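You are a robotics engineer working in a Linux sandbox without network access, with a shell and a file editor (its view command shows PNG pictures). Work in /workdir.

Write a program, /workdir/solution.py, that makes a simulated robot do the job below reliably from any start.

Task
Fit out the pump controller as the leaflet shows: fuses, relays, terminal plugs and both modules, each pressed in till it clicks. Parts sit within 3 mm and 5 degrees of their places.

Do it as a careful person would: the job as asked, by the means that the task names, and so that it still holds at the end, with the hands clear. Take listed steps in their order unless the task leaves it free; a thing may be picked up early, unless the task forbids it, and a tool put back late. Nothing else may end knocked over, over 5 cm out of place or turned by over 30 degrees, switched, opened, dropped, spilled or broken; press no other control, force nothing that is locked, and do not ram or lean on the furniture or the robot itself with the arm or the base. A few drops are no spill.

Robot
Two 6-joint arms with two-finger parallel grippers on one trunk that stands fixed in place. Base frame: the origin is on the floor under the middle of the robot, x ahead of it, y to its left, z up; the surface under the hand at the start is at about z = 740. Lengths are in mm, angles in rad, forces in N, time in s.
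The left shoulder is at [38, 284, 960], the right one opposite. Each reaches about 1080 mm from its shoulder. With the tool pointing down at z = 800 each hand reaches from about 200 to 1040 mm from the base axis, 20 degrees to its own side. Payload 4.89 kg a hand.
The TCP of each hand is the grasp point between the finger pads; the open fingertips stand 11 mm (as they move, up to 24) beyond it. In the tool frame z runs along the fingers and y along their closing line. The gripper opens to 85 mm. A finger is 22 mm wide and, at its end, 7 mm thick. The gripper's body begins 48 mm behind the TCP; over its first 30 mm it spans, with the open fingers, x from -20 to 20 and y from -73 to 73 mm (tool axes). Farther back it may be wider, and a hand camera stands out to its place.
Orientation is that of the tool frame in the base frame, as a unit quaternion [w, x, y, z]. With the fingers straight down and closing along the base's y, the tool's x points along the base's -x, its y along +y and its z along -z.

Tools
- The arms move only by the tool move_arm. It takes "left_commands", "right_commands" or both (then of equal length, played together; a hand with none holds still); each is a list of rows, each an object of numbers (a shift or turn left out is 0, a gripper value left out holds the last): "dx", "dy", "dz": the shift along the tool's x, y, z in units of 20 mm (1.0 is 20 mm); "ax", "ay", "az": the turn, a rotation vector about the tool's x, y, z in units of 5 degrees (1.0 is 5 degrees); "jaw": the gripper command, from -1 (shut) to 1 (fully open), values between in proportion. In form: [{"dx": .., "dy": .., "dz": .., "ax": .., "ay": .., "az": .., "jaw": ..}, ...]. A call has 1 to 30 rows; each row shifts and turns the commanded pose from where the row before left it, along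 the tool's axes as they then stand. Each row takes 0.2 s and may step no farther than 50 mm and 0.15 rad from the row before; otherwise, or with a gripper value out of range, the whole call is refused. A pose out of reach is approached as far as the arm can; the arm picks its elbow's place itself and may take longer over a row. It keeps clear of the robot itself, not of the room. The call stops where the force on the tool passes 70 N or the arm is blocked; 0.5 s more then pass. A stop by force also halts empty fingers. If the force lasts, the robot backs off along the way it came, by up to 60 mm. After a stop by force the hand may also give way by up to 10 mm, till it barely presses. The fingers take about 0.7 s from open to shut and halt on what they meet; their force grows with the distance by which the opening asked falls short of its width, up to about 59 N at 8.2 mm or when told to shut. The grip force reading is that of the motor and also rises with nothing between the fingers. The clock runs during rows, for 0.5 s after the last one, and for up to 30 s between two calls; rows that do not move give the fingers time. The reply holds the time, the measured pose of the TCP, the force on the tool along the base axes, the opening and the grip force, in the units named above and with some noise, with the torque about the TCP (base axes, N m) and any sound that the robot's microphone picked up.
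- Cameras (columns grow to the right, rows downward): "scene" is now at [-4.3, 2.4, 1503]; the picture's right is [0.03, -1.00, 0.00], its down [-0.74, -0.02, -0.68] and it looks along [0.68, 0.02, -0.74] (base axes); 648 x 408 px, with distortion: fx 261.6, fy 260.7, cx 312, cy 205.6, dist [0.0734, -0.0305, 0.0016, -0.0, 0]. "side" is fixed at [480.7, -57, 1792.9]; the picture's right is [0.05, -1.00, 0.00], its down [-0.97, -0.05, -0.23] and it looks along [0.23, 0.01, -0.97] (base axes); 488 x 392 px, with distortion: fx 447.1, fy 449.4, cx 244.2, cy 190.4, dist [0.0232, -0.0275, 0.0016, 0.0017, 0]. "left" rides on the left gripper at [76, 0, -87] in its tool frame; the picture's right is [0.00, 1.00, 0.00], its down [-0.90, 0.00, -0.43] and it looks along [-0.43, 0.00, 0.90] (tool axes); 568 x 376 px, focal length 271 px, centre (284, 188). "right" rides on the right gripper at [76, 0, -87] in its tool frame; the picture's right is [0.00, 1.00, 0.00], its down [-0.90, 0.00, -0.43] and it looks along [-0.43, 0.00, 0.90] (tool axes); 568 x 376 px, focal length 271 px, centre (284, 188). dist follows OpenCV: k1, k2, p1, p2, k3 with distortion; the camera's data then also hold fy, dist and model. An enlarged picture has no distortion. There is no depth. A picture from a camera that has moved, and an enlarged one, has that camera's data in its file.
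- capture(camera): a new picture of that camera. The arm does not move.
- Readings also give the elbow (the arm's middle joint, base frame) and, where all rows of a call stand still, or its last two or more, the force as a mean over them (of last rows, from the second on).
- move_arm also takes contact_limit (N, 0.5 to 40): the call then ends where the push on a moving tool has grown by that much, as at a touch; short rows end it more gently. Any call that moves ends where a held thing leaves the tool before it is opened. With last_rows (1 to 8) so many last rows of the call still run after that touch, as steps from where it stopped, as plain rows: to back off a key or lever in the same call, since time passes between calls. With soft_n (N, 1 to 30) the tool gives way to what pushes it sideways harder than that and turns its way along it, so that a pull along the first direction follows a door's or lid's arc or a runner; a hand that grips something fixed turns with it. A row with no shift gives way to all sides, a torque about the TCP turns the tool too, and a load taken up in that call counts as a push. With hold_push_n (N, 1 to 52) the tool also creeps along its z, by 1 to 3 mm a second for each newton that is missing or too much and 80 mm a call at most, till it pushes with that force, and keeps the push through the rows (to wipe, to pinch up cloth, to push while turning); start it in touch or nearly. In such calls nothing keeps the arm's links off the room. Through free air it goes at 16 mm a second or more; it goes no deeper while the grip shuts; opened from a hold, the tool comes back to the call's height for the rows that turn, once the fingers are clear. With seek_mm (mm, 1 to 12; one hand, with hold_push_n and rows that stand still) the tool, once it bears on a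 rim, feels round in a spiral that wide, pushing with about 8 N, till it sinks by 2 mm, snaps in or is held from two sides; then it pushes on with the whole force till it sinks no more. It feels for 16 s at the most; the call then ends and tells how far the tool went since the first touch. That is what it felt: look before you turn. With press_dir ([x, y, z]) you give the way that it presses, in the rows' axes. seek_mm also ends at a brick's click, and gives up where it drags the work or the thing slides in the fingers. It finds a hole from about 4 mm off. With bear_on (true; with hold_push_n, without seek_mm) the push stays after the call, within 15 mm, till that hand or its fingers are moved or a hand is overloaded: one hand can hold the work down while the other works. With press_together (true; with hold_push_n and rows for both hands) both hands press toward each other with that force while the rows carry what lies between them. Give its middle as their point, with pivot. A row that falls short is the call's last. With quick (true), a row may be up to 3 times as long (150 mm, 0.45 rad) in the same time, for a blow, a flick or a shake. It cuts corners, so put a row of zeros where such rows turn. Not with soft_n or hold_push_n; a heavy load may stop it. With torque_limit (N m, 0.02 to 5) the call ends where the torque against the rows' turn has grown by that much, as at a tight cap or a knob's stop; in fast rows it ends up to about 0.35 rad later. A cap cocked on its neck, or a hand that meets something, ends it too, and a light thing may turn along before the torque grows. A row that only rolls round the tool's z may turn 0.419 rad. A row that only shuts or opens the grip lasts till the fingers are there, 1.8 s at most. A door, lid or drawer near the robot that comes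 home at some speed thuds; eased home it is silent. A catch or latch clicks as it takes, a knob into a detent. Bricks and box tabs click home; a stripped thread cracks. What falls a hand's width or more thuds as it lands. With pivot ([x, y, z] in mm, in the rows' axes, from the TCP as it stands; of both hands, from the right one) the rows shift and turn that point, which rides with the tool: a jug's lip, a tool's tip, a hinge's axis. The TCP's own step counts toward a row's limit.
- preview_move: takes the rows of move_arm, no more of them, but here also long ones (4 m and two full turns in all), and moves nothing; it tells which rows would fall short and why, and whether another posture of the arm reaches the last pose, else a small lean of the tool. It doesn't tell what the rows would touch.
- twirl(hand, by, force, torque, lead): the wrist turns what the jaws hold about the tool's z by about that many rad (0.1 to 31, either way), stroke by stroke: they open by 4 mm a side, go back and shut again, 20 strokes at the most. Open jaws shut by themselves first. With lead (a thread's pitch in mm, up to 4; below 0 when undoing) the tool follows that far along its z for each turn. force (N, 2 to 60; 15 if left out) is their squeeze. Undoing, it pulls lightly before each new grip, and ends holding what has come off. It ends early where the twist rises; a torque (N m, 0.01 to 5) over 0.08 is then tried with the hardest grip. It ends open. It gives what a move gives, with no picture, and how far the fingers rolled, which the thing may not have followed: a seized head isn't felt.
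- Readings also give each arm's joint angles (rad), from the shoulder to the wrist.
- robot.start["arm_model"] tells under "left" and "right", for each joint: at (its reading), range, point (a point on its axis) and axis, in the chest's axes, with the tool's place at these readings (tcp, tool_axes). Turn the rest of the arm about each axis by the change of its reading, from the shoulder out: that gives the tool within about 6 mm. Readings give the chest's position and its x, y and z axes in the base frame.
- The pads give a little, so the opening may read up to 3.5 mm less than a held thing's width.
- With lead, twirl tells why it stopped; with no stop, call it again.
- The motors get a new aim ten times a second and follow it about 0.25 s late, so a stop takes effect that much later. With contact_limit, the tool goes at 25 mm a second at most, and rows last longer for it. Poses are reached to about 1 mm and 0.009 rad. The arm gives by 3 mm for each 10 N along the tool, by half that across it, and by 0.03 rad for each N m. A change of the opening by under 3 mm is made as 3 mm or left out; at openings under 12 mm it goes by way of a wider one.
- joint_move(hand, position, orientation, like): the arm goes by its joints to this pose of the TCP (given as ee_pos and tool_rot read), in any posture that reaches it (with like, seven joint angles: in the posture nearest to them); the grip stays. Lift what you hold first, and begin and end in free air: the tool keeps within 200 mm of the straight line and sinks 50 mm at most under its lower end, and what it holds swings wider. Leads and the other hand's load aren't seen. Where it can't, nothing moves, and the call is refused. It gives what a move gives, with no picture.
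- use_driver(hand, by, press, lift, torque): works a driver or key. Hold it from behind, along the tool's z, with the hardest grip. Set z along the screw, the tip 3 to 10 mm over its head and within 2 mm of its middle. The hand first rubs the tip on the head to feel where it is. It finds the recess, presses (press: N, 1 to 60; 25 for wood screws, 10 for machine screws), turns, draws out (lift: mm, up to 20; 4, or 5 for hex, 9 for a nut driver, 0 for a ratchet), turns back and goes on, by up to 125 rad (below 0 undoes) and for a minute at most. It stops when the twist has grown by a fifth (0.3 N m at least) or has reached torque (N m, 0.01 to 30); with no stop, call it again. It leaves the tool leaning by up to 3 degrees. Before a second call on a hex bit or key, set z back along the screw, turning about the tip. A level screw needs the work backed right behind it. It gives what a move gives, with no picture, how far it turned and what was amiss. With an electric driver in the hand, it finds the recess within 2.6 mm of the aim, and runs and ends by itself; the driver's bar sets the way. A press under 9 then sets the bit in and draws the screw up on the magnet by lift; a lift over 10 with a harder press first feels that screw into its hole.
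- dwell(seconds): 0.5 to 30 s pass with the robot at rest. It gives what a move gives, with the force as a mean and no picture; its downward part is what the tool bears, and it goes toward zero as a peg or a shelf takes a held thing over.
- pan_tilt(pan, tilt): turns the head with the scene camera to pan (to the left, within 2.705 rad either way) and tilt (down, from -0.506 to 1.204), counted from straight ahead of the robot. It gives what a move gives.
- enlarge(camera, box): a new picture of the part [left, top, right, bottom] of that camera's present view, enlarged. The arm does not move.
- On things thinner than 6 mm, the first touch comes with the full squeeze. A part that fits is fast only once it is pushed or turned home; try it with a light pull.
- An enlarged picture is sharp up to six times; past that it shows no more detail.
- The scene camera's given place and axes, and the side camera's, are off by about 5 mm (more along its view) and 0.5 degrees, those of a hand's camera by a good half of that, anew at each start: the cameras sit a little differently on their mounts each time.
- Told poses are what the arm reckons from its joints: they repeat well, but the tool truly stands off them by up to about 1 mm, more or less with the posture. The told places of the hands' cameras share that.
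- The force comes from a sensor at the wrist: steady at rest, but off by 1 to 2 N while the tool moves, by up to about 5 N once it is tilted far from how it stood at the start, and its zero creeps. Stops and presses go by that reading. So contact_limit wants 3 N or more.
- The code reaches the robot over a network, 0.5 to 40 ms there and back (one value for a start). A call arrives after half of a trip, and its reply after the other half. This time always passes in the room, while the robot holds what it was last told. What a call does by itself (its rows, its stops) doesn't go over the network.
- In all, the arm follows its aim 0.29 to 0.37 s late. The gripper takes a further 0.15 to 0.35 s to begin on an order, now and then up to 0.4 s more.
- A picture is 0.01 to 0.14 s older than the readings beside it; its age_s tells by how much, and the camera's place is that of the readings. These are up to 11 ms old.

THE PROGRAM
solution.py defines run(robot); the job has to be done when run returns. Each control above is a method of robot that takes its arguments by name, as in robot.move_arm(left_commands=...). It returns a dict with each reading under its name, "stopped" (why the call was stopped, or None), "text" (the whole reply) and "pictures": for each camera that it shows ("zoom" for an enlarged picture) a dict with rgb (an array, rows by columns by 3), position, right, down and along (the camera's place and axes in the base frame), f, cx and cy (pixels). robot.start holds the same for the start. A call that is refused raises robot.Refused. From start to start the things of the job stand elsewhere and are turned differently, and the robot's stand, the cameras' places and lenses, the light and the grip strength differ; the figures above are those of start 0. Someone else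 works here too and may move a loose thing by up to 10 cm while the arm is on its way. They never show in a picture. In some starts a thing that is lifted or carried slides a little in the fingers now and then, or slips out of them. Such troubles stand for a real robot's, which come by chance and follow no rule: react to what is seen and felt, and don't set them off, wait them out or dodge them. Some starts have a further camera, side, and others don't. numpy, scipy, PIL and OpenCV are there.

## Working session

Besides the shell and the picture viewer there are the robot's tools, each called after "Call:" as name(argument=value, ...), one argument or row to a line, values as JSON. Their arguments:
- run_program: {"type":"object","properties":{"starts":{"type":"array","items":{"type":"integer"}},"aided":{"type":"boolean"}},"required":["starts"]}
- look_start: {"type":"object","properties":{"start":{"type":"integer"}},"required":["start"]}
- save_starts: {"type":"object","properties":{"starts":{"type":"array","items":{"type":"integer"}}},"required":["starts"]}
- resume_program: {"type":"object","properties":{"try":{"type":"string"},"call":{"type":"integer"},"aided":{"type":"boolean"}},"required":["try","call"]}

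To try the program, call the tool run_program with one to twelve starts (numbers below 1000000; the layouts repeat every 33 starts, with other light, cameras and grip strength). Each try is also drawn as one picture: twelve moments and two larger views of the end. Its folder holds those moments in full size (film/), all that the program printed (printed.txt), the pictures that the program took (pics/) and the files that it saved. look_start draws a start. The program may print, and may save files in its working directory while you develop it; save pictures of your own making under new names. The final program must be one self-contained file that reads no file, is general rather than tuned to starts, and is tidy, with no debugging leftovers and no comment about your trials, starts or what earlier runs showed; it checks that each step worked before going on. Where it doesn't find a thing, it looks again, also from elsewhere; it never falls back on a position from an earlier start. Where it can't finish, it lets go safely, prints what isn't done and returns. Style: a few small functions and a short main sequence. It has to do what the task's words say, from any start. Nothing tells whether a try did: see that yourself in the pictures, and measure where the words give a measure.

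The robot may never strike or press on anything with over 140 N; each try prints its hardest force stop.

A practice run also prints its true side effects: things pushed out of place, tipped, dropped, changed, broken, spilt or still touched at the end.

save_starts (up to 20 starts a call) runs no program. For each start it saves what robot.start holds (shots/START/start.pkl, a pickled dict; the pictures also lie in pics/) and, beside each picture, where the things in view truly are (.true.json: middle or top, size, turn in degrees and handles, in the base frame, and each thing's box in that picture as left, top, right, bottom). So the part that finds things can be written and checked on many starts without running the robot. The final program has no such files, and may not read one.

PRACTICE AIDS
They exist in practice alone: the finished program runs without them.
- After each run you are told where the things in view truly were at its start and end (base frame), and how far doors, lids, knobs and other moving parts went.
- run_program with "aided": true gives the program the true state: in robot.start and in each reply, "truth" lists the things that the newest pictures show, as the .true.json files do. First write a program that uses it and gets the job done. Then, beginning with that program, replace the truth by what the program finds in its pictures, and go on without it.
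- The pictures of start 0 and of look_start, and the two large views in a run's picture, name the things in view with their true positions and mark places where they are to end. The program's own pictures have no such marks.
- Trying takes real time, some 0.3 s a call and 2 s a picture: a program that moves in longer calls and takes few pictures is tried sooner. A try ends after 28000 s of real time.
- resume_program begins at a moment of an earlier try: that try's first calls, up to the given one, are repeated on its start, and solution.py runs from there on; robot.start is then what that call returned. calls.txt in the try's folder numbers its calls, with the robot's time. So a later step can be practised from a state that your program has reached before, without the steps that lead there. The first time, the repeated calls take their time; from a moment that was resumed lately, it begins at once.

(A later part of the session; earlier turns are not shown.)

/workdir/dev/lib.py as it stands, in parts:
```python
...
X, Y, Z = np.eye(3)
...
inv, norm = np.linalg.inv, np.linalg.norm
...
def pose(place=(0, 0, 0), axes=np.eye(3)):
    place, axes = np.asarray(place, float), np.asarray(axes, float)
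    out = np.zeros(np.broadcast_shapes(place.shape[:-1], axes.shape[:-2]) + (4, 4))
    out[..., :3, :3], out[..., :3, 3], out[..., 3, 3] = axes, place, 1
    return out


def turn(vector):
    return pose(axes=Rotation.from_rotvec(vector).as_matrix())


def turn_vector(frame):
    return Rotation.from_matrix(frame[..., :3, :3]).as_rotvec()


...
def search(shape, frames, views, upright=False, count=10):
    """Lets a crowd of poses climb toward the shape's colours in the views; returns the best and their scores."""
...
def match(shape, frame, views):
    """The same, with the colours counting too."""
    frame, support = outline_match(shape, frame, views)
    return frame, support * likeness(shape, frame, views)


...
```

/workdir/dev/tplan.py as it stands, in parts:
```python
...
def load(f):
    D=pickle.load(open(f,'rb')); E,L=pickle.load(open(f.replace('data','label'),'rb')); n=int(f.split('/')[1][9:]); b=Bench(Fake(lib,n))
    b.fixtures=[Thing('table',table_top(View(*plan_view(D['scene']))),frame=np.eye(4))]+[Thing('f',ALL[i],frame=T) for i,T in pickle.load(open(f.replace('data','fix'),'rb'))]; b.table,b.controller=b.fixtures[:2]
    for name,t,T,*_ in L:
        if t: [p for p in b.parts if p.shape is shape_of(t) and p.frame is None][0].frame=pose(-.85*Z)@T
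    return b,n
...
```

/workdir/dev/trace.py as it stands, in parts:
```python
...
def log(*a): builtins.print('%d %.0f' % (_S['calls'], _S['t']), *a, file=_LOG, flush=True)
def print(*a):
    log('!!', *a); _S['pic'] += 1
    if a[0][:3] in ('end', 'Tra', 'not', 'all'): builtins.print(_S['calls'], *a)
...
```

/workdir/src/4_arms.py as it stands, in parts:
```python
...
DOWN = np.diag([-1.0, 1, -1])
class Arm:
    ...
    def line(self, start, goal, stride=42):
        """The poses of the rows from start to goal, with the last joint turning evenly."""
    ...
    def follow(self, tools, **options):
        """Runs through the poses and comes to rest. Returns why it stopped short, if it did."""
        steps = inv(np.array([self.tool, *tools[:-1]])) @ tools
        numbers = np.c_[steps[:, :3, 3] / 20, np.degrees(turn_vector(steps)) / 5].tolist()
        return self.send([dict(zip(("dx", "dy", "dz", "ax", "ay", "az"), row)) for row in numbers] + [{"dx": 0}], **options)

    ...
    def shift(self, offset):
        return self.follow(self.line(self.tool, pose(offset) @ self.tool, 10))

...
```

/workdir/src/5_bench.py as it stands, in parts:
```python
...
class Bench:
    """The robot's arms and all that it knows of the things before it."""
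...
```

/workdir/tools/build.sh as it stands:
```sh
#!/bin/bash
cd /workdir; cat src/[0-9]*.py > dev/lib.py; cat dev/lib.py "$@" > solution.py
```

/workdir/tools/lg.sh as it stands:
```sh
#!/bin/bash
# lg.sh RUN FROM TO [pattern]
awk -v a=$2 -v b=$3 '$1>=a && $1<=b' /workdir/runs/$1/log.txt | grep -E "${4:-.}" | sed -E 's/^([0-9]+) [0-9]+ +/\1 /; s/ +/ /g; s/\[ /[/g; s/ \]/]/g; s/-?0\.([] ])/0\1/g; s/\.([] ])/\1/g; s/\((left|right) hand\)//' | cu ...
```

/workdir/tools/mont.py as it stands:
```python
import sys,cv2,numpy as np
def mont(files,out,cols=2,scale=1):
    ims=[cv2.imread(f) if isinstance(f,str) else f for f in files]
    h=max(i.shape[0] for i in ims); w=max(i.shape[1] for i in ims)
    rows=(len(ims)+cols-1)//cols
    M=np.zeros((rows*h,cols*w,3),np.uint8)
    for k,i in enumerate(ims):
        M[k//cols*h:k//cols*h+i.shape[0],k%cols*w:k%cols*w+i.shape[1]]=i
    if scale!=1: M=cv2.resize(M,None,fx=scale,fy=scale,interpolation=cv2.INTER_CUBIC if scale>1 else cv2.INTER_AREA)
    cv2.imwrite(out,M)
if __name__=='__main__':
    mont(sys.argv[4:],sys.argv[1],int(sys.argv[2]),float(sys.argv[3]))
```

```bash
cd /workdir && cp -r src dev/src_013; tools/lg.sh 013_start8 185 9999 . 150 | head -50; for r in 1 2 3 21; do echo == $r; tools/lg.sh 013_start$r 0 9999 '!!' 120; done
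```

```text
185 seat 0.75 [-0.2 -0.1 0.4 -0.1 0.1 -0.1] 
185 inspect 0.61 [4 0 1.7 2.2 -16.1 -0.3] off [5.6 2.9 6.7]
185 !! fuse: the fingers cannot get at it
187 seat 0.86 [0.1 0.3 0.3 0 0.1 0.1] 
187 FIND fuse
190 find_part 1 0.78 [824.1 -2.2 769.4] up [0.2 0.9 -0.3]
194 find_part 3 0.81 [824.3 -2.3 772.5] up [-0.3 0.9 0.3]
194 PLAN fuse right w 10 [824.3 -2.3 772.5] 31 > 15 seat cpu 55
195 mv r {} [429.9 -602.2 1000.9] F [-0.3 0 -0.7] op 18.1 
198 glance 0.80 [-1.8 -0.4 3.3 0 -4.1 0.1] 
203 mv r {} [818.8 -3 793.5] F [0.1 0.2 0.5] op 9.9 
207 grip 0.76 [-0.1 0.1 -0.3 0 -0.5 0] 
209 grip 0.79 [-6 -0.6 8.7 0 -9.5 0] MOVED
210 seat 0.80 [0.1 0.3 0.3 -0.1 0.3 -0.1] 
216 bear 2 - lat [0.6 -0.2] -0.6/4 -0.6/0 end [0.7 -0.2] Flat [0.8 0.5] [0.8 0.6]
217 mv r {} [825.3 -0.4 798] F [-0.1 -0.2 0] op 18.3 
223 seat 0.78 [-0.2 -0.1 -0.1 0 0.1 0.1] 
223 inspect 0.56 [-3.4 -0.1 1.9 2 -12.1 1.3] off [3.9 1.3 3]
223 !! fuse: the fingers cannot get at it
225 seat 0.83 [0.1 0 0.2 -0.1 0.1 -0.1] 
225 FIND fuse
228 find_part 1 0.81 [823.9 -1.1 770.3] up [-0.2 0.9 -0.3]
232 find_part 3 0.77 [823.9 -1 772] up [0.3 0.9 -0.2]
232 PLAN fuse right w 10 [823.9 -1 772] 46 > 30 seat cpu 59
233 mv r {} [807.9 43.1 839.4] F [0.4 -0.5 -0.1] op 18.3 
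235 glance 0.85 [0.3 0.4 -0.6 0 1.4 0] 
239 mv r {} [809 -3.8 786.5] F [0.3 -0.3 1] op 9.9 
243 grip 0.75 [0.1 0.4 -0.6 0 1.2 0] 
245 grip 0.77 [1.7 -0.5 0.4 0 0.3 0] 
246 seat 0.82 [-0.3 0 0.1 -0.2 0.4 0] 
252 bear 2 - lat [0.3 -0.6] 7.3/3 7.2/1 end [1.2 -1.2] Flat [2 0.6] [1.6 1.6]
253 mv r {} [808.6 -1.3 792.6] F [0.5 0 0.4] op 18.8 
259 seat 0.78 [0.1 -0.2 0.1 0 0.2 0.1] 
259 inspect 0.54 [4.1 1.5 -0.7 2 -13.4 1.8] off [3.7 6.5 13.4]
259 PLAN fuse right w 10 [821.2 0.2 773.6] 28 > 15 seat cpu 60
260 mv r {} [771.5 -15.9 843.2] F [0.1 0.5 0.4] op 18.8 
262 glance 0.78 [-1.9 0.4 2 1.4 -2 -5] MOVED
269 mv r {} [816.1 -1 792.6] F [1 -2.5 1.3] op 9.9 
271 !! fuse: there is no clear way
272 mv r {} [816.2 -0.5 842.4] F [-0.1 -0.2 -0.1] op 9.9 
273 !! fuse: there is no clear way
274 mv r {} [816.4 -0.6 862] F [-0.1 -0.1 -0.1] op 9.9 
275 !! fuse: there is no clear way
276 mv r {} [816.9 -0.8 882.6] F [0.3 0.1 -0.1] op 9.9 
277 !! fuse: there is no clear way
278 mv r {} [816.9 -0.8 902.8] F [0.5 0.2 0.3] op 9.9 
279 !! fuse: there is no clear way
280 mv r {} [817.5 -0.8 922.8] F [0.2 -0.2 0.1] op 9.9 
281 !! fuse: there is no clear way
282 mv r {} [817.3 -0.8 942.6] F [-0.2 -0.4 0.1] op 9.9 
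== 1
551 !! green plug: it sits askew in the fingers
940 !! all parts are home
940 !! end sb=1 t=1427 cpu=102 mem=336
== 2
444 !! fuse: it is nowhere to be seen
689 !! fuse: it is nowhere to be seen
884 !! fuse: it is nowhere to be seen
1392 !! green plug: it has moved
1757 !! all parts are home
1757 !! end sb=4 t=2680 cpu=249 mem=355
== 3
393 !! relay: stopped in row 17 : the held thing left the tool; the commanded pose is now the measured one
609 !! green plug: it sits askew in the fingers
768 !! orange plug: it has moved
1089 !! blue plug: it sits askew in the fingers
1273 !! all parts are home
1273 !! end sb=4 t=1960 cpu=159 mem=336
== 21
881 !! blue plug: it has moved
934 !! blue plug: it did not come up with the fingers
995 !! network module: stopped in row 9 : the held thing left the tool; the commanded pose is now the measured one
1151 !! all parts are home
1151 !! end sb=3 t=1728 cpu=112 mem=336
```

View /workdir/runs/013_start8/film.png

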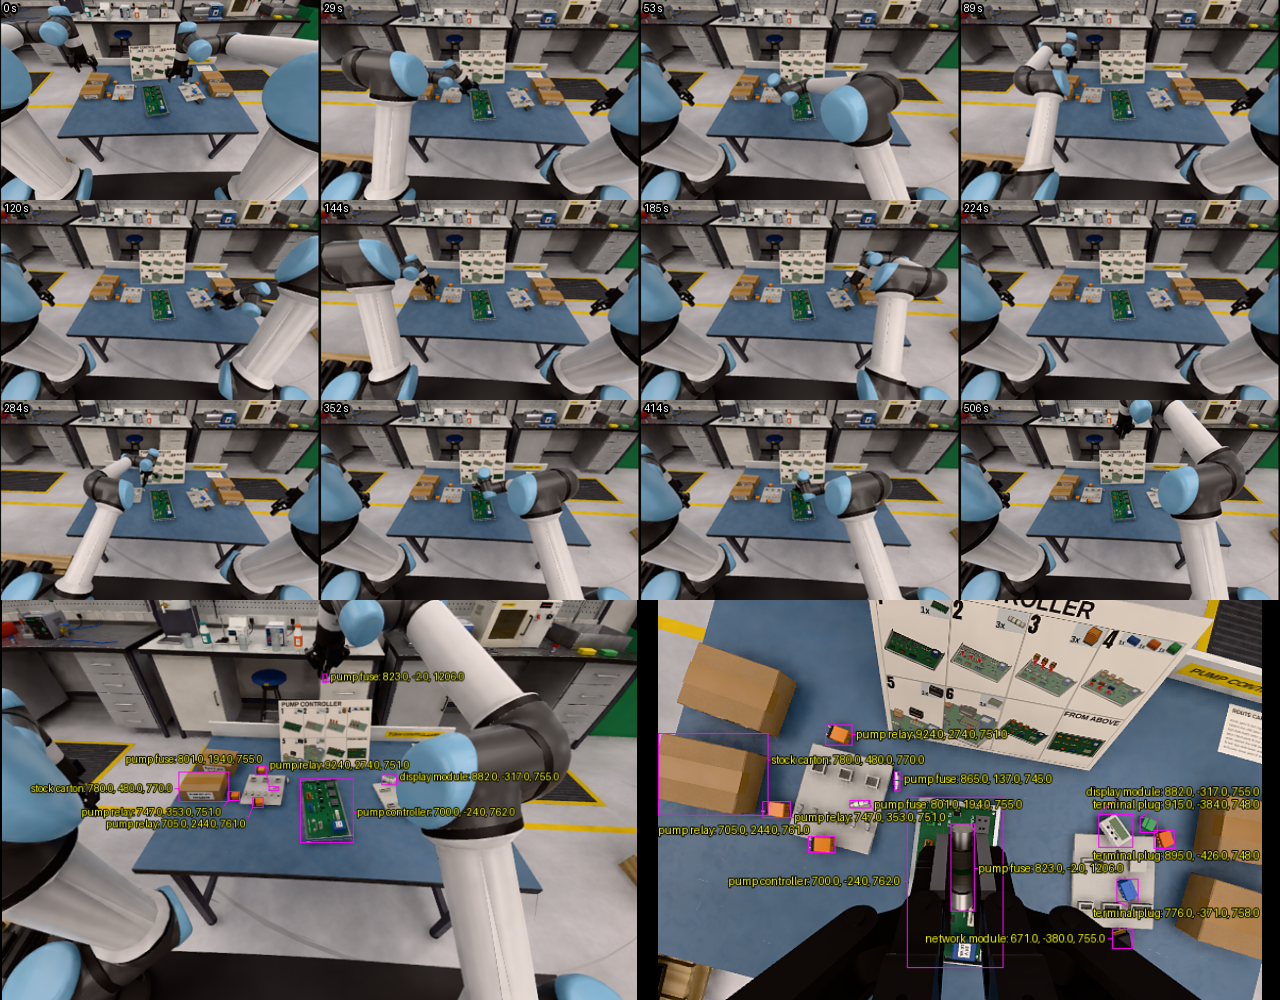

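```bash
cd /workdir && cat > tools/ins.py <<'E'
import sys,re,glob
pat=sys.argv[2] if len(sys.argv)>2 else '.'
def sq(s): return re.sub(r'\.(?=[\] ])','',re.sub(r'\s+',' ',s).replace('[ ','[').replace(' ]',']')).strip()
for f in sorted(glob.glob('/workdir/runs/%s/log.txt'%sys.argv[1])):
    out=[];cur=None
    for l in open(f):
        n=l.split()[0]; t=sq(l.split(None,2)[2]) if len(l.split())>2 else ''
        if t.startswith('PLAN'):
            m=re.match(r'PLAN (\w+).*?(left|right) w (\d+) \[.*?\] (\S+) > (\S+) (seat)?',t); cur=['%s:%s %s %s w%s %s>%s%s'%(f.split('start')[1].split('/')[0],n,m[1][:5],m[2][0],m[3],m[4],m[5],'' if m[6] else ' STAGE')]; out.append(cur)
        elif cur is None: continue
        elif t.startswith('bear'):
            m=re.match(r'bear (\d+) (\S+) lat (\[.*?\]) (.*) end (\[.*?\])',t); z=m[4].split(); cur.append('B%s%s %s %s..%s'%(m[1],'*' if m[2]!='-' else '',m[3] if m[1]!='56' else '',z[0],z[max(len(z)-2,0)]))
        elif t.startswith('inspect'): cur.append('I'+t.split()[1][1:]+t.split('off ')[1])
        elif 'MOVED' in t and t.startswith('grip'): cur.append('MV')
        elif t.startswith('!!') and ':' in t: cur.append('!'+t.split(':',1)[1][:22])
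    for c in out:
        s=' '.join(c)
        if re.search(pat,s): print(s[:190])
E
python3 tools/ins.py '013*' fuse; tools/lg.sh 013_start8 150 185 . 130; ls runs/013_start8/dbg | tail -32 | tr '\n' ' '
```

```text
1:149 fuse l w10 15>15 B2 [0.4 -0.5] 5.1/4..5.1/4 I.86[0.2 5.5 0.3] B56*  4.9/4..0.1/14 I.86[0.3 0.4 0.6]
1:204 fuse l w10 0>0 B2 [-0.1 -0.4] 6.5/4..6.5/4 I.88[0.3 6.3 0.6] B56*  4.9/2..-0.7/9 I.86[0.3 0.1 0.2]
1:254 fuse l w10 15>15 B2 [0.4 -0.1] 5.8/2..5.8/2 I.86[0.4 5.5 0.2] B56*  4.7/3..-0.2/10 I.86[0.5 0.1 0.3]
2:154 fuse l w38 -17>0 B2 [0.1 0.2] 6.4/2..6.4/2 I.87[0.3 6.7 0.2] B56*  4.7/4..-0.5/11 I.83[0.6 0.7 0.7]
2:206 fuse r w10 15>15 B2 [-0.1 -0.5] 6.2/2..6.2/2 ! it is nowhere to be s ! it is nowhere to be s ! it is nowhere to be s
2:996 fuse r w10 4>60 STAGE B2 [-0.6 -0.6] -0.0/3..-0.0/3 I.65[264 7.5 92.3]
2:1022 fuse r w10 -30>60 B2 [0.5 -0.2] 5.2/3..5.2/3 I.79[0.3 6.1 0] B56*  5.6/3..0.7/12 I.80[0.2 0.6 0.2]
2:1075 fuse l w10 15>15 B2 [-0.1 -0.3] 5.3/2..5.3/2 I.82[0.2 5.8 0.2] B56*  4.7/4..-0.7/11 I.81[0.5 0.9 0.9]
21:163 fuse l w10 15>15 B2 [0 -0.2] 5.4/4..5.4/4 I.77[0.6 5.9 0.1] B56*  4.5/4..-0.5/11 I.76[0.4 0.3 0.5]
21:218 fuse l w10 15>15 B2 [-0.5 0.3] 5.6/2..5.6/2 I.79[0.9 6.1 0.3] B56*  4.7/3..-0.5/12 I.75[0.6 0.1 0.3]
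21:268 fuse l w10 15>15 B2 [0.1 -0.1] 4.9/4..4.9/4 I.79[0 6.1 0.6] B56*  4.7/3..0.3/8 I.80[0.1 0.8 0.2]
3:155 fuse l w10 1>0 B2 [-0.5 0.4] 8.1/2..8.1/2 I.86[0.4 6 0.1] B56*  4.7/3..-0.6/11 I.82[0.3 0.2 0.5]
3:209 fuse l w10 0>0 MV B2 [-0.2 0.1] 6.0/3..6.0/3 I.84[0.7 6.1 3.2] B56*  4.8/3..-0.7/12 I.79[0.5 0.1 0.5]
3:261 fuse l w10 0>0 B2 [-0.1 -0.3] 7.1/4..7.1/4 I.86[0.1 6.1 0.2] B56*  4.6/4..-0.1/8 I.82[0.7 0.2 0.6]
5:163 fuse l w38 0>0 B2 [0.1 0.2] 7.0/2..7.0/2 I.86[0.1 6.2 0.2] B56*  5.5/3..-0.1/10 I.82[0.2 0.4 0.3]
5:215 fuse l w10 15>15 B2 [-0.3 -0.6] 4.9/4..4.9/4 I.83[0.2 5.9 0.5] B56*  5.3/3..0.2/10 I.86[0.3 0.7 0.6]
5:264 fuse l w38 1>0 B2 [-0.4 -0.5] 6.4/3..6.4/3 I.81[32.2 6.6 0.6]
5:301 fuse l w38 0>0 B2 [-0.3 0.5] 7.0/3..7.0/3 I.85[1 7.2 3.3] B56*  6.2/4..0.9/8 I.85[0.1 0.8 0.5]
8:157 fuse l w10 15>15 MV B2 [0.6 -0.4] 1.2/2..1.2/2 I.61[5.6 2.9 6.7] ! the fingers cannot ge
8:194 fuse r w10 31>15 MV B2 [0.6 -0.2] -0.6/4..-0.6/4 I.56[3.9 1.3 3] ! the fingers cannot ge
8:232 fuse r w10 46>30 B2 [0.3 -0.6] 7.3/3..7.3/3 I.54[3.7 6.5 13.4]
8:259 fuse r w10 28>15 ! there is no clear way ! there is no clear way ! there is no clear way ! there is no clear way ! there is no clear way ! there is no clear way ! there is no clear way
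150 find_part 3 0.67 [790.9 363.3 746.1] up [0 0.1 1]
153 find_part 1 0.75 [865.9 137.2 746.2] up [0 -1 -0.1]
157 find_part 3 0.77 [865.8 136.9 746.3] up [0 0.6 -0.8]
157 PLAN fuse left w 10 [791 363.3 746.1] 15 > 15 seat cpu 51
158 mv l {} [869.2 133 827.6] F [-0.8 0.9 0] op 18.3 
160 glance 0.76 [0.5 0.3 0.3 0 0.4 0.1] 
165 mv l {} [791 362.4 767.8] F [-0.2 -0.1 0] op 9.9 
170 grip 0.77 [0.8 0 -0.1 0 0 0] 
172 grip 0.75 [-4.5 -0.7 6.8 0 -9 0] MOVED
173 seat 0.67 [0.1 -0.4 0.5 -0.1 0.5 0] 
178 bear 2 - lat [0.6 -0.4] 1.2/2 1.2/0 end [-1.4 0] Flat [0.9 0] [-0.4 0.2]
179 mv l {} [825.2 -1.2 798.2] F [-0.8 -0.2 0.1] op 18.3 
185 seat 0.75 [-0.2 -0.1 0.4 -0.1 0.1 -0.1] 
185 inspect 0.61 [4 0 1.7 2.2 -16.1 -0.3] off [5.6 2.9 6.7]
185 !! fuse: the fingers cannot get at it
0160_glance0.jpg 0170_grip0.jpg 0172_grip0.jpg 0173_seat0.jpg 0185_insp0.jpg 0185_insp1.jpg 0185_seat0.jpg 0187_seat0.jpg 0190_find0.jpg 0194_find0.jpg 0194_find1.jpg 0194_find2.jpg 0198_glance0.jpg 0207_grip0.jpg 0209_grip0.jpg 0210_seat0.jpg 0223_insp0.jpg 0223_insp1.jpg 0223_seat0.jpg 0225_seat0.jpg 0228_find0.jpg 0232_find0.jpg 0232_find1.jpg 0232_find2.jpg 0235_glance0.jpg 0243_grip0.jpg 0245_grip0.jpg 0246_seat0.jpg 0259_insp0.jpg 0259_insp1.jpg 0259_seat0.jpg 0262_glance0.jpg 
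```

```bash
cd /workdir && D=runs/013_start8/dbg; python3 tools/mont.py /tmp/m.png 3 0.8 $D/0170_grip0.jpg $D/0172_grip0.jpg $D/0173_seat0.jpg $D/0185_insp0.jpg $D/0185_insp1.jpg $D/0194_find1.jpg $D/0209_grip0.jpg $D/0245_grip0.jpg $D/0259_insp0.jpg; tools/lg.sh 013_start2 206 250 . 130 | head -24; tools/lg.sh 013_start5 264 301 . 130
```

```text
206 seat 0.80 [-0.2 -0.2 0.4 0.2 0.2 0] 
206 inspect 0.83 [0.4 -0.2 1.1 -0.2 -0.4 -0.6] off [0.6 0.7 0.7]
206 FIT fuse True
206 PLAN fuse right w 10 [593.6 297.8 745.9] 15 > 15 seat cpu 50
207 mv r {} [430.7 -597.9 1001.8] F [0.7 -0.3 0] op 18.5 
210 glance 0.70 [0.3 0.1 0.1 0.1 0.6 -0.2] 
217 mv r {} [592.8 298.6 767.9] F [1.5 -0.5 -0.4] op 9.9 
222 grip 0.72 [0.7 0.3 -0.3 0 -0.3 0] 
224 grip 0.72 [1.3 1 -1 0 -0.1 0] 
225 seat 0.78 [0.9 -0.3 0.8 -0.1 0.1 0.2] 
232 bear 2 - lat [-0.1 -0.5] 6.2/2 6.3/0 end [0.3 0.1] Flat [2.5 -1.1] [0.9 0.2]
233 mv r {} [725.1 -20.4 796.2] F [-0.2 -0.5 1.3] op 18.5 
239 seat 0.71 [0 0 0.2 0 0 0.1] 
239 FIND fuse
242 find_part 1 0.73 [734.4 -24 770.3] up [0.6 0.8 -0.3]
247 find_part 3 0.71 [733.9 -23.7 770.1] up [-0.6 0.7 -0.4]
264 seat 0.82 [0.4 0.5 0.4 0 -0.2 0] 
264 inspect 0.86 [0.1 0.5 -0.1 0 0.6 0.2] off [0.3 0.7 0.6]
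264 FIT fuse True
264 PLAN fuse left w 38 [947.2 353.5 745.6] 1 > 0 seat cpu 52
265 mv l {} [660.8 46.8 836.1] F [0.7 0.5 -0.5] op 46.0 
267 glance 0.84 [0.6 -0.7 -0.8 0.9 0 0.3] 
272 mv l {} [952.8 356.1 765.3] F [0.8 0.5 0] op 38.0 
276 grip 0.85 [0.7 -0.7 -0.3 0 0 0] 
278 grip 0.84 [0.5 -0.4 -0.7 0 0 0] 
279 seat 0.79 [-0.5 -0.1 0.6 0.1 -0.2 0] 
286 bear 2 - lat [-0.4 -0.5] 6.4/3 6.5/1 end [1.2 1.5] Flat [-0.3 -0.4] [-0.7 -0.1]
287 mv l {} [697.9 98.6 793.7] F [0.5 0.7 -0.2] op 46.7 
293 seat 0.81 [0.9 0.3 0.2 -0.2 0 0] 
293 FIND fuse
296 find_part 1 0.75 [699.6 60.8 760.9] up [0 0.9 -0.4]
301 find_part 3 0.72 [699.3 60.4 760.5] up [0 0.9 -0.4]
301 inspect 0.81 [1.8 -33.3 -13.1 1.9 149.9 98.5] off [32.2 6.6 0.6]
301 PLAN fuse left w 38 [699.3 60.4 760.5] 0 > 0 seat cpu 56
```

View /tmp/m.png

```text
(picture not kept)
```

```bash
cd /workdir; python3 tools/ins.py '013*' 'relay|green|orang|blue|netwo|displ' | grep -v "STAGE B2 [^!]*$" | sed -E 's/ B2 \[[^]]*\]//' | sort -k2,2 -s | cut -c1-150; python3 tools/ins.py '013*' STAGE | wc -l
cat > dev/e6.py <<'E'
def run(robot):
    import pickle
    bench=Bench(robot); out=[]; R=np.random.default_rng(1)
    for arm in bench.arms: arm.follow(arm.line(arm.tool,arm.rest))
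    for arm,P,rot in ((bench.arms[0],(700,100,860),(0,0,0.3)),(bench.arms[1],(780,0,860),(0.3,-0.2,1.0))):
        arm.follow(arm.line(arm.tool,pose(P)@turn(np.array(rot))@pose(axes=DOWN)))
        seq=[0*Z]*3+[-1.5*Z]*6+[.4*X]*8+[-.4*X]*8+[.4*Y]*8+[-.4*Y]*8+[0*Z]*2+[2*X,0*Z,-2*X,0*Z,2*Y,0*Z,-2*Y,0*Z]+[-1.5*Z+R.normal(size=3)*.5*(X+Y) for i in range(14)]+[1*Z,0*Z]
        T0=arm.tool; c=np.zeros(3); rec=[]
        for s in seq:
            arm.shift(s); c=c+s; rec.append(np.r_[c,arm.tool[:3,3]-T0[:3,3],np.degrees(turn_vector(arm.tool@inv(T0)))])
        out.append(np.array(rec)); arm.follow(arm.line(arm.tool,arm.rest))
    pickle.dump(out,open('d.pkl','wb'))
E
tools/build.sh dev/e6.py
```

```text
1:703 blue l w16 -45>45 B15 [0 -0.9] 8.4/4..7.3/15 I.78[3.3 8.4 18.8]
1:749 blue l w16 19>0 B38* [0.1 0.1] 8.1/3..1.5/16 I.75[0.5 0.7 0.6]
2:1563 blue l w16 1>0 B38* [0.3 0.7] 7.6/3..0.0/13 I.71[0.5 1.6 0.5]
21:755 blue l w16 1>0 B38 [0.2 0.2] 9.9/2..5.6/41 I.64[2.2 5.4 13]
21:801 blue l w16 13>0 B38 [-0.1 0.2] 8.5/3..1.3/41 I.67[1.1 4.2 8.8] B56  4.4/4..3.5/57 I.66[0.6 4.2 8.5]
21:877 blue l w16 8>0 ! it has moved B56  4.1/3..3.4/57 I.65[0.9 4.2 8.4]
21:924 blue r w16 8>0 ! it did not come up wi B56*  4.6/4..3.7/55 I.66[1.1 0.9 0.4]
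3:872 blue l w38 45>-45 STAGE MV -1.0/3..-1.0/3 I.66[311.4 16.1 171.1]
3:906 blue l w38 46>-45 STAGE MV -1.1/3..-1.1/3 I.67[310.4 16.1 170.7]
3:942 blue l w38 45>-45 STAGE MV -1.1/5..-1.1/5 I.66[312 16.2 171.3]
3:975 blue l w38 45>-45 STAGE MV -1.0/3..-1.0/3 I.65[311.5 16.2 170.4]
3:1008 blue l w38 45>-45 STAGE MV -1.2/4..-1.2/4 I.61[311.3 16.1 170.8]
3:1044 blue l w38 45>-45 STAGE MV -1.2/3..-1.2/3 I.64[312.1 16.1 171]
3:1077 blue l w38 45>-45 STAGE MV ! it sits askew in the 
3:1129 blue l w16 0>0 B38* [-0.1 0.3] 7.8/3..2.4/13 I.72[0.8 1.2 0.9]
5:777 blue l w16 -46>45 B15 [-0.3 -0.4] 8.2/4..7.3/17 I.57[54.1 7.4 179.5]
5:846 blue l w16 -46>45 B15 [-0 -0.6] 9.0/3..6.8/17 I.69[2.3 8.4 14.3]
5:887 blue l w16 14>0 B38* [0 0.1] 8.6/4..0.8/25 I.69[0.9 1 0.3]
1:900 displ r w38 17>0 B38* [0.7 -0.1] 9.8/3..2.6/17 I.83[0.7 2.1 0.3]
2:1719 displ l w56 -4>0 B38* [0.4 -0.2] 8.5/3..1.1/17 I.86[0.3 2.4 0.5]
21:1071 displ r w56 -9>0 B38* [-0.5 0.2] 9.8/2..2.1/19 I.79[0.9 2.4 0.2] B56  0.4/3..-0.5/60 I.79[0.5 1.7 0.4]
3:1230 displ l w38 -16>0 B38* [0.1 1] 10.1/2..1.4/23 I.82[0.6 1 0.5]
5:995 displ l w56 -5>0 B38* [0.7 0.4] 8.7/3..1.0/17 I.84[0.4 1.7 0.5]
1:538 green r w23 46>-45 STAGE MV ! it sits askew in the 
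1:593 green l w16 0>0 B38* [0.7 -1.2] 7.9/3..0.8/9 I.76[0.7 0.7 0.6]
2:1388 green l w16 1>0 ! it has moved
2:1402 green l w16 0>0 B38* [-0.4 -0.6] 7.6/2..1.5/9 I.77[0.4 1.5 0.9]
21:557 green l w16 1>0 B38* [-0.1 -0.6] 7.6/3..0.8/10 I.69[1.4 1.1 0.6]
3:597 green l w23 44>-45 STAGE MV ! it sits askew in the 
3:651 green l w16 0>0 B38* [-0.6 -0.8] 8.4/4..1.0/11 I.75[0.5 0.4 0.5]
5:611 green l w16 -1>0 B38* [0.3 -1] 7.9/4..0.4/21 I.76[1.4 0.9 0.5]
1:840 netwo r w18 -45>45 B15 [0.7 0.2] 7.6/4..7.2/16 I.80[0.5 6.8 0.7] B56*  6.5/3..-0.5/21 I.79[0.3 0.2 0.4]
2:1632 netwo l w46 -45>45 B15 [0.7 -0.1] 6.8/2..5.8/18 I.86[0.4 6.9 0.3] B56*  5.8/2..-0.7/25 I.85[0.1 0.5 0.8]
21:981 netwo r w46 -13>0 STAGE ! stopped in row 9 (rig
21:1008 netwo l w46 -45>45 B15 [-0.4 0.5] 6.9/3..4.9/15 I.77[0.2 6 0.4] B56*  4.9/2..-1.4/23 I.78[0.2 0 0.4]
3:1165 netwo r w46 -30>60 B15 [-0.2 -0.5] 9.1/2..6.7/16 I.84[0.6 6 1.6] B56*  5.2/4..-1.0/28 I.82[0.3 0.2 0.7]
5:928 netwo l w46 -51>45 B15 [-0.9 0.4] 8.6/2..6.7/18 I.84[0.4 6.4 0.6] B56*  5.7/2..-0.4/33 I.83[0.5 0.6 0.9]
1:631 orang r w30 48>0 B38* [0.2 -0] 9.5/3..0.4/28 I.77[1.6 1.5 1.5]
2:1494 orang l w16 1>0 B38* [-0.7 0.3] 8.0/3..0.6/18 I.73[0.9 1.2 0.5]
21:629 orang r w30 45>-45 STAGE MV 0.0/6..0.0/6 I.75[361 15.6 147.4]
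21:693 orang l w16 1>0 B38* [-0.3 0.2] 7.4/3..1.1/11 I.68[1.2 1.5 0.4]
3:719 orang l w16 -44>45 MV B15 [0.4 0.3] 12.2/3..10.5/15 I.75[2.1 7.1 19.3]
3:764 orang l w16 19>0 ! it has moved
3:807 orang l w16 -19>0 B38* [-0.9 -0.5] 8.1/3..1.1/23 I.74[1.5 0.9 2]
5:652 orang r w30 46>-45 STAGE MV 0.1/7..0.1/7 I.69[258.9 15.2 89.6]
5:713 orang l w16 -1>0 B38* [0.1 0.5] 8.9/3..1.1/20 I.77[1.3 1.5 0.4]
1:333 relay l w22 0>0 B38* [0.1 0.6] 7.6/3..0.1/28 I.78[0.1 0.7 0.7]
1:405 relay l w22 0>0 B38* [0.4 0.4] 7.6/2..0.8/22 I.78[0.2 1.3 0.3]
1:472 relay l w22 -45>45 B15 [0.2 -0.9] 7.5/3..4.3/17 I.77[0.3 5.5 0.5] B56*  4.2/2..0.1/21 I.78[0.4 1.3 0.1]
2:1151 relay r w28 -45>45 B15 [0.8 -0.4] 7.7/4..5.4/16 I.68[0.1 6 0.2] B56*  5.1/3..0.7/21 I.73[0.3 1.1 0.3]
2:1213 relay l w28 -30>60 B15 [0.2 0.1] 6.1/3..3.5/16 I.71[0.1 5.7 0.4] B56*  5.1/2..1.0/21 I.74[0.2 1.7 0.5]
2:1301 relay r w28 -45>45 B15 [1 0] 8.1/3..6.2/15 I.71[0.2 6.6 0.5] B56*  5.8/4..0.9/24 I.73[0.2 1.7 0.4]
21:343 relay r w28 -45>45 B15 [-0.3 0.8] 8.0/3..5.8/18 I.78[0.5 6.3 0.2] B56*  5.6/4..0.6/27 I.70[0.4 1.7 1.4]
21:408 relay l w28 -45>45 B15 [0.3 0.2] 7.2/3..4.9/19 I.70[0.3 6.8 0.2] B56*  5.2/2..-0.1/29 I.71[0.4 1.3 0.4]
21:472 relay l w28 -30>60 B15 [-0.1 -0] 8.2/3..5.0/18 I.70[0.5 5.4 0.5] B56*  4.0/3..-0.7/19 I.72[0.1 0.8 0.7]
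3:340 relay l w22 1>0 B38* [-0.7 1] 6.9/3..0.7/18 I.79[0.2 1.1 0.6]
3:381 relay l w44 24>0 STAGE ! stopped in row 17 (le
3:404 relay r w28 -45>45 B15 [-0.3 0] 6.9/4..4.9/17 I.77[0.4 6.9 0.8] B56*  5.8/2..-0.4/37 I.81[0.1 0.3 0.7]
3:502 relay r w28 -45>45 B15 [0 0.1] 8.4/2..5.9/16 I.78[0.2 6.3 1.3] B56*  5.9/4..-0.4/27 I.81[0.3 0.5 0.8]
5:347 relay l w28 -27>45 B15 [0.6 -0.2] 8.1/3..6.1/16 I.74[0.3 6.6 0.7] B56*  6.0/2..-0.3/30 I.79[0.5 0.7 0.3]
5:432 relay l w28 -45>45 B15 [0 0.1] 8.5/3..5.7/18 I.75[0.3 5.7 0.1] B56*  4.9/5..0.0/24 I.80[0.2 0.9 0.2]
5:496 relay l w28 -30>60 B15 [0.5 -0.4] 7.0/3..5.8/16 I.75[0.3 6.8 0.6] B56*  5.9/4..1.3/29 I.78[0.2 2.2 0.7]
47
```

Call:
run_program(
  starts=[5],
  aided=true,
)

```text
start 5: the program ran to its end; ended at 157 s after 140 calls; force stops 0; side effects: none; picture: runs/014_start5/film.png
truly, at the start (base frame, mm): pump controller middle [707.0, 95.0, 762.0], turned -1.0 degrees; pump relay middle [705.0, 437.0, 751.0], turned 116.0 degrees; pump fuse middle [947.0, 353.0, 745.0], turned 104.0 degrees; pump relay middle [756.0, 239.0, 755.0], turned 161.0 degrees; pump fuse middle [744.0, 497.0, 745.0], turned -17.0 degrees; pump relay middle [939.0, 57.0, 751.0], turned 56.0 degrees; pump fuse middle [652.0, 335.0, 745.0], turned 73.0 degrees; terminal plug middle [784.0, -280.0, 750.0], turned 20.0 degrees; terminal plug middle [677.0, -238.0, 758.0], turned 91.0 degrees; terminal plug middle [930.0, -75.0, 748.0], turned 38.0 degrees; network module middle [756.0, -240.0, 761.0], turned -97.0 degrees; display module middle [772.0, -45.0, 751.0], turned 88.0 degrees; stock carton middle [780.0, 630.0, 770.0], turned -87.0 degrees; parts board middle [834.0, 366.0, 751.0], turned -72.0 degrees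; parts board middle [750.0, -184.0, 751.0], turned -89.0 degrees; stock carton middle [950.0, 620.0, 770.0], turned -94.0 degrees
truly, at the end (base frame, mm): pump controller middle [707.0, 95.0, 762.0], turned -1.0 degrees; pump relay middle [705.0, 437.0, 751.0], turned 116.0 degrees; pump fuse middle [947.0, 353.0, 745.0], turned 104.0 degrees; pump relay middle [756.0, 239.0, 755.0], turned 161.0 degrees; pump fuse middle [744.0, 497.0, 745.0], turned -17.0 degrees; pump relay middle [939.0, 57.0, 751.0], turned 56.0 degrees; pump fuse middle [652.0, 335.0, 745.0], turned 73.0 degrees; terminal plug middle [784.0, -280.0, 750.0], turned 20.0 degrees; terminal plug middle [677.0, -238.0, 758.0], turned 91.0 degrees; terminal plug middle [930.0, -75.0, 748.0], turned 38.0 degrees; network module middle [756.0, -240.0, 761.0], turned -97.0 degrees; display module middle [772.0, -45.0, 751.0], turned 88.0 degrees; stock carton middle [780.0, 630.0, 770.0], turned -87.0 degrees
```

```bash
cd /workdir; python3 - <<'E'
import pickle,numpy as np,cv2
D=pickle.load(open('runs/014_start5/d.pkl','rb'))
im=np.full((800,1300,3),255,np.uint8)
for k,d in enumerate(D):
    for j in range(2):
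        y0=150+200*(2*k+j); X=lambda i:20+i*19
        for g in range(-1,4): cv2.line(im,(0,y0-35*g),(1300,y0-35*g),(220,220,220))
        for col,c in ((j,(0,0,255)),(3+j,(255,0,0))):
            P=np.array([(X(i),y0-35*v) for i,v in enumerate(d[:,col])],np.int32); cv2.polylines(im,[P],False,c,1,cv2.LINE_AA)
            for p in P: cv2.circle(im,tuple(map(int,p)),2,c,-1)
        cv2.putText(im,'arm%d %s'%(k,'xy'[j]),(5,y0-110),0,.6,(0,0,0))
cv2.imwrite('/tmp/m.png',im)
E
```

```text
(no output)
```

View /tmp/m.png

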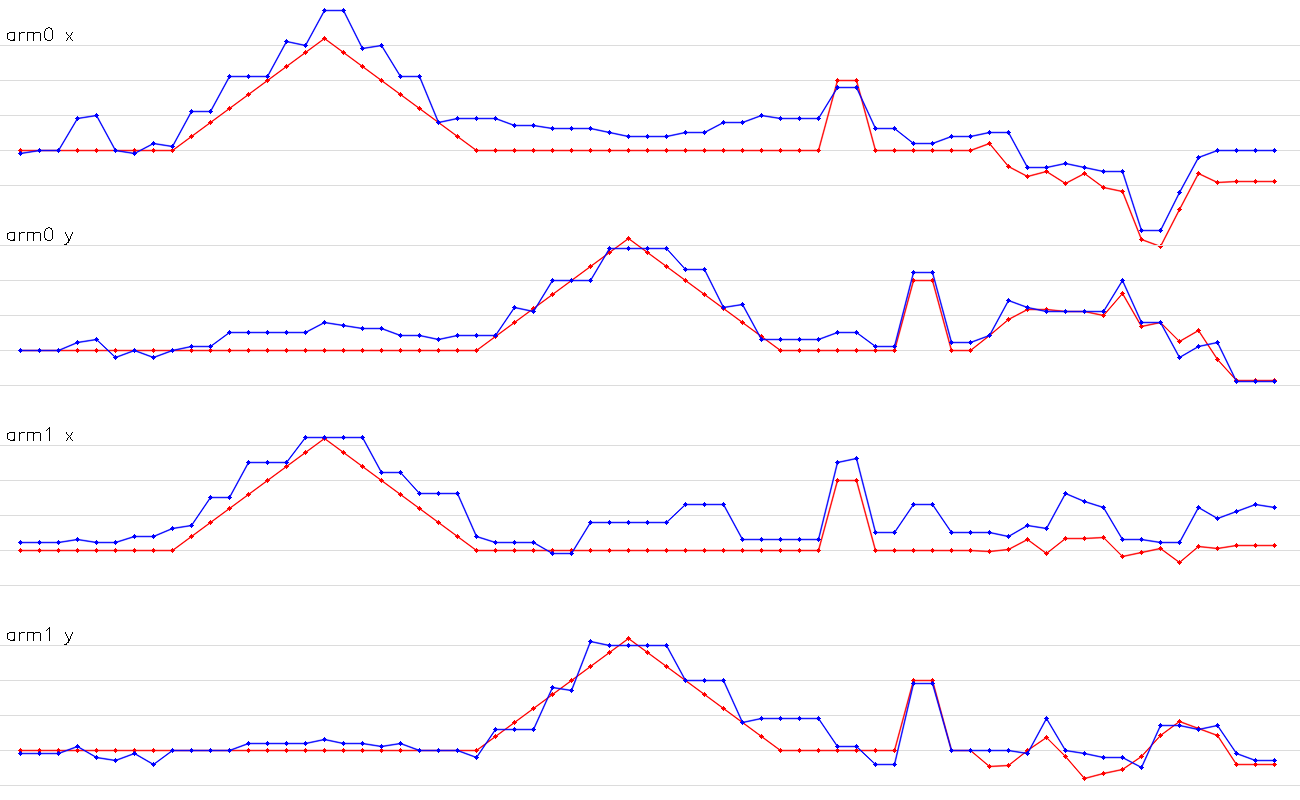

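```bash
cd /workdir; tools/lg.sh 013_start3 872 906 'grip|glance|bear|insp|find_part' 120; tools/lg.sh 013_start1 538 551 'grip' ; tools/lg.sh 013_start21 629 660 'grip'; tools/lg.sh 013_start21 755 835 'grip|glance|bear|insp|find_part|seat' 210; f() { ls runs/013_start$1/dbg/* | awk -F/ -v a=$2 -v b=$3 '{n=substr($NF,1,4)+0} n>=a && n<=b' | grep -E "$4"; }; python3 tools/mont.py /tmp/m.png 3 0.8 $(f 3 872 890 'glance|grip') $(f 1 538 551 grip) $(f 21 629 650 grip) $(f 3 719 745 grip | head -1) $(f 21 755 801 'grip|insp0' | tail -2) $(f 21 802 850 'insp')
```

```text
872 inspect 0.61 [-0.7 0.9 0 0.1 0.1 0.1] off [294.3 15 171.6]
876 glance 0.70 [0.8 0 0.6 0.1 -0.3 0.8] 
885 grip 0.65 [-2 -0.3 3 0 6.3 0] MOVED
893 bear 2 - lat [0.1 0.6] -1.0/3 -1.0/3 end [0.1 -0.2] Flat [0 1] [-0.1 0.6]
902 find_part 1 0.65 [493.3 21.2 750.6] up [0.1 1 0.1]
906 find_part 3 0.58 [492.6 21.2 748.4] up [0 1 0]
906 inspect 0.66 [-0.8 -28.9 -3.5 90.8 -0.4 -0.1] off [311.4 16.1 171.1]
551 grip 0.73 [-1.5 -0.1 2.3 0 9.6 0] MOVED
644 grip 0.72 [-1.5 0.1 2.1 0 6.9 0] MOVED
755 inspect 0.71 [-0.1 -0.6 0.2 0.7 1.1 0.2] off [319.1 15.4 132.8]
755 PLAN blue plug left w 16 [491.9 -100.6 753.6] 1 > 0 seat cpu 85
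759 glance 0.60 [0.8 -0.3 -0.3 1.1 -0.2 -0.1] 
771 grip 0.65 [-0.3 -0.1 1.2 0 -4.5 0] 
773 grip 0.66 [-1 -0.7 0.7 0 -4.8 0] 
774 seat 0.74 [-0.3 -0.5 0.4 0.6 0.2 0] 
794 bear 38 - lat [0.2 0.2] 9.9/2 9.0/4 8.9/8 8.9/10 8.9/14 8.9/16 8.8/18 8.9/22 8.7/25 8.2/26 7.2/27 6.3/28 5.6/31 5.6/33 5.6/36 5.6/41 5.7/1 end [-2.5 0] Flat [2.1 -0.4] [-0.3 0.4]
801 seat 0.68 [0.2 0.3 0.1 0.1 0.4 -0.1] 
801 inspect 0.64 [-3.2 1.4 -0.3 1.1 13.1 -0.3] off [2.2 5.4 13]
801 PLAN blue plug left w 16 [662.4 169.4 774.4] 13 > 0 seat cpu 87
804 glance 0.65 [0.6 -0.2 -0.6 0.7 0 -0.1] 
810 grip 0.70 [0.1 0.5 -0.5 0 -0.3 0] 
812 grip 0.68 [0.6 0.4 -0.8 0 -0.2 0] 
813 seat 0.74 [-0.3 0.5 0.2 0 -0.4 0.1] 
```

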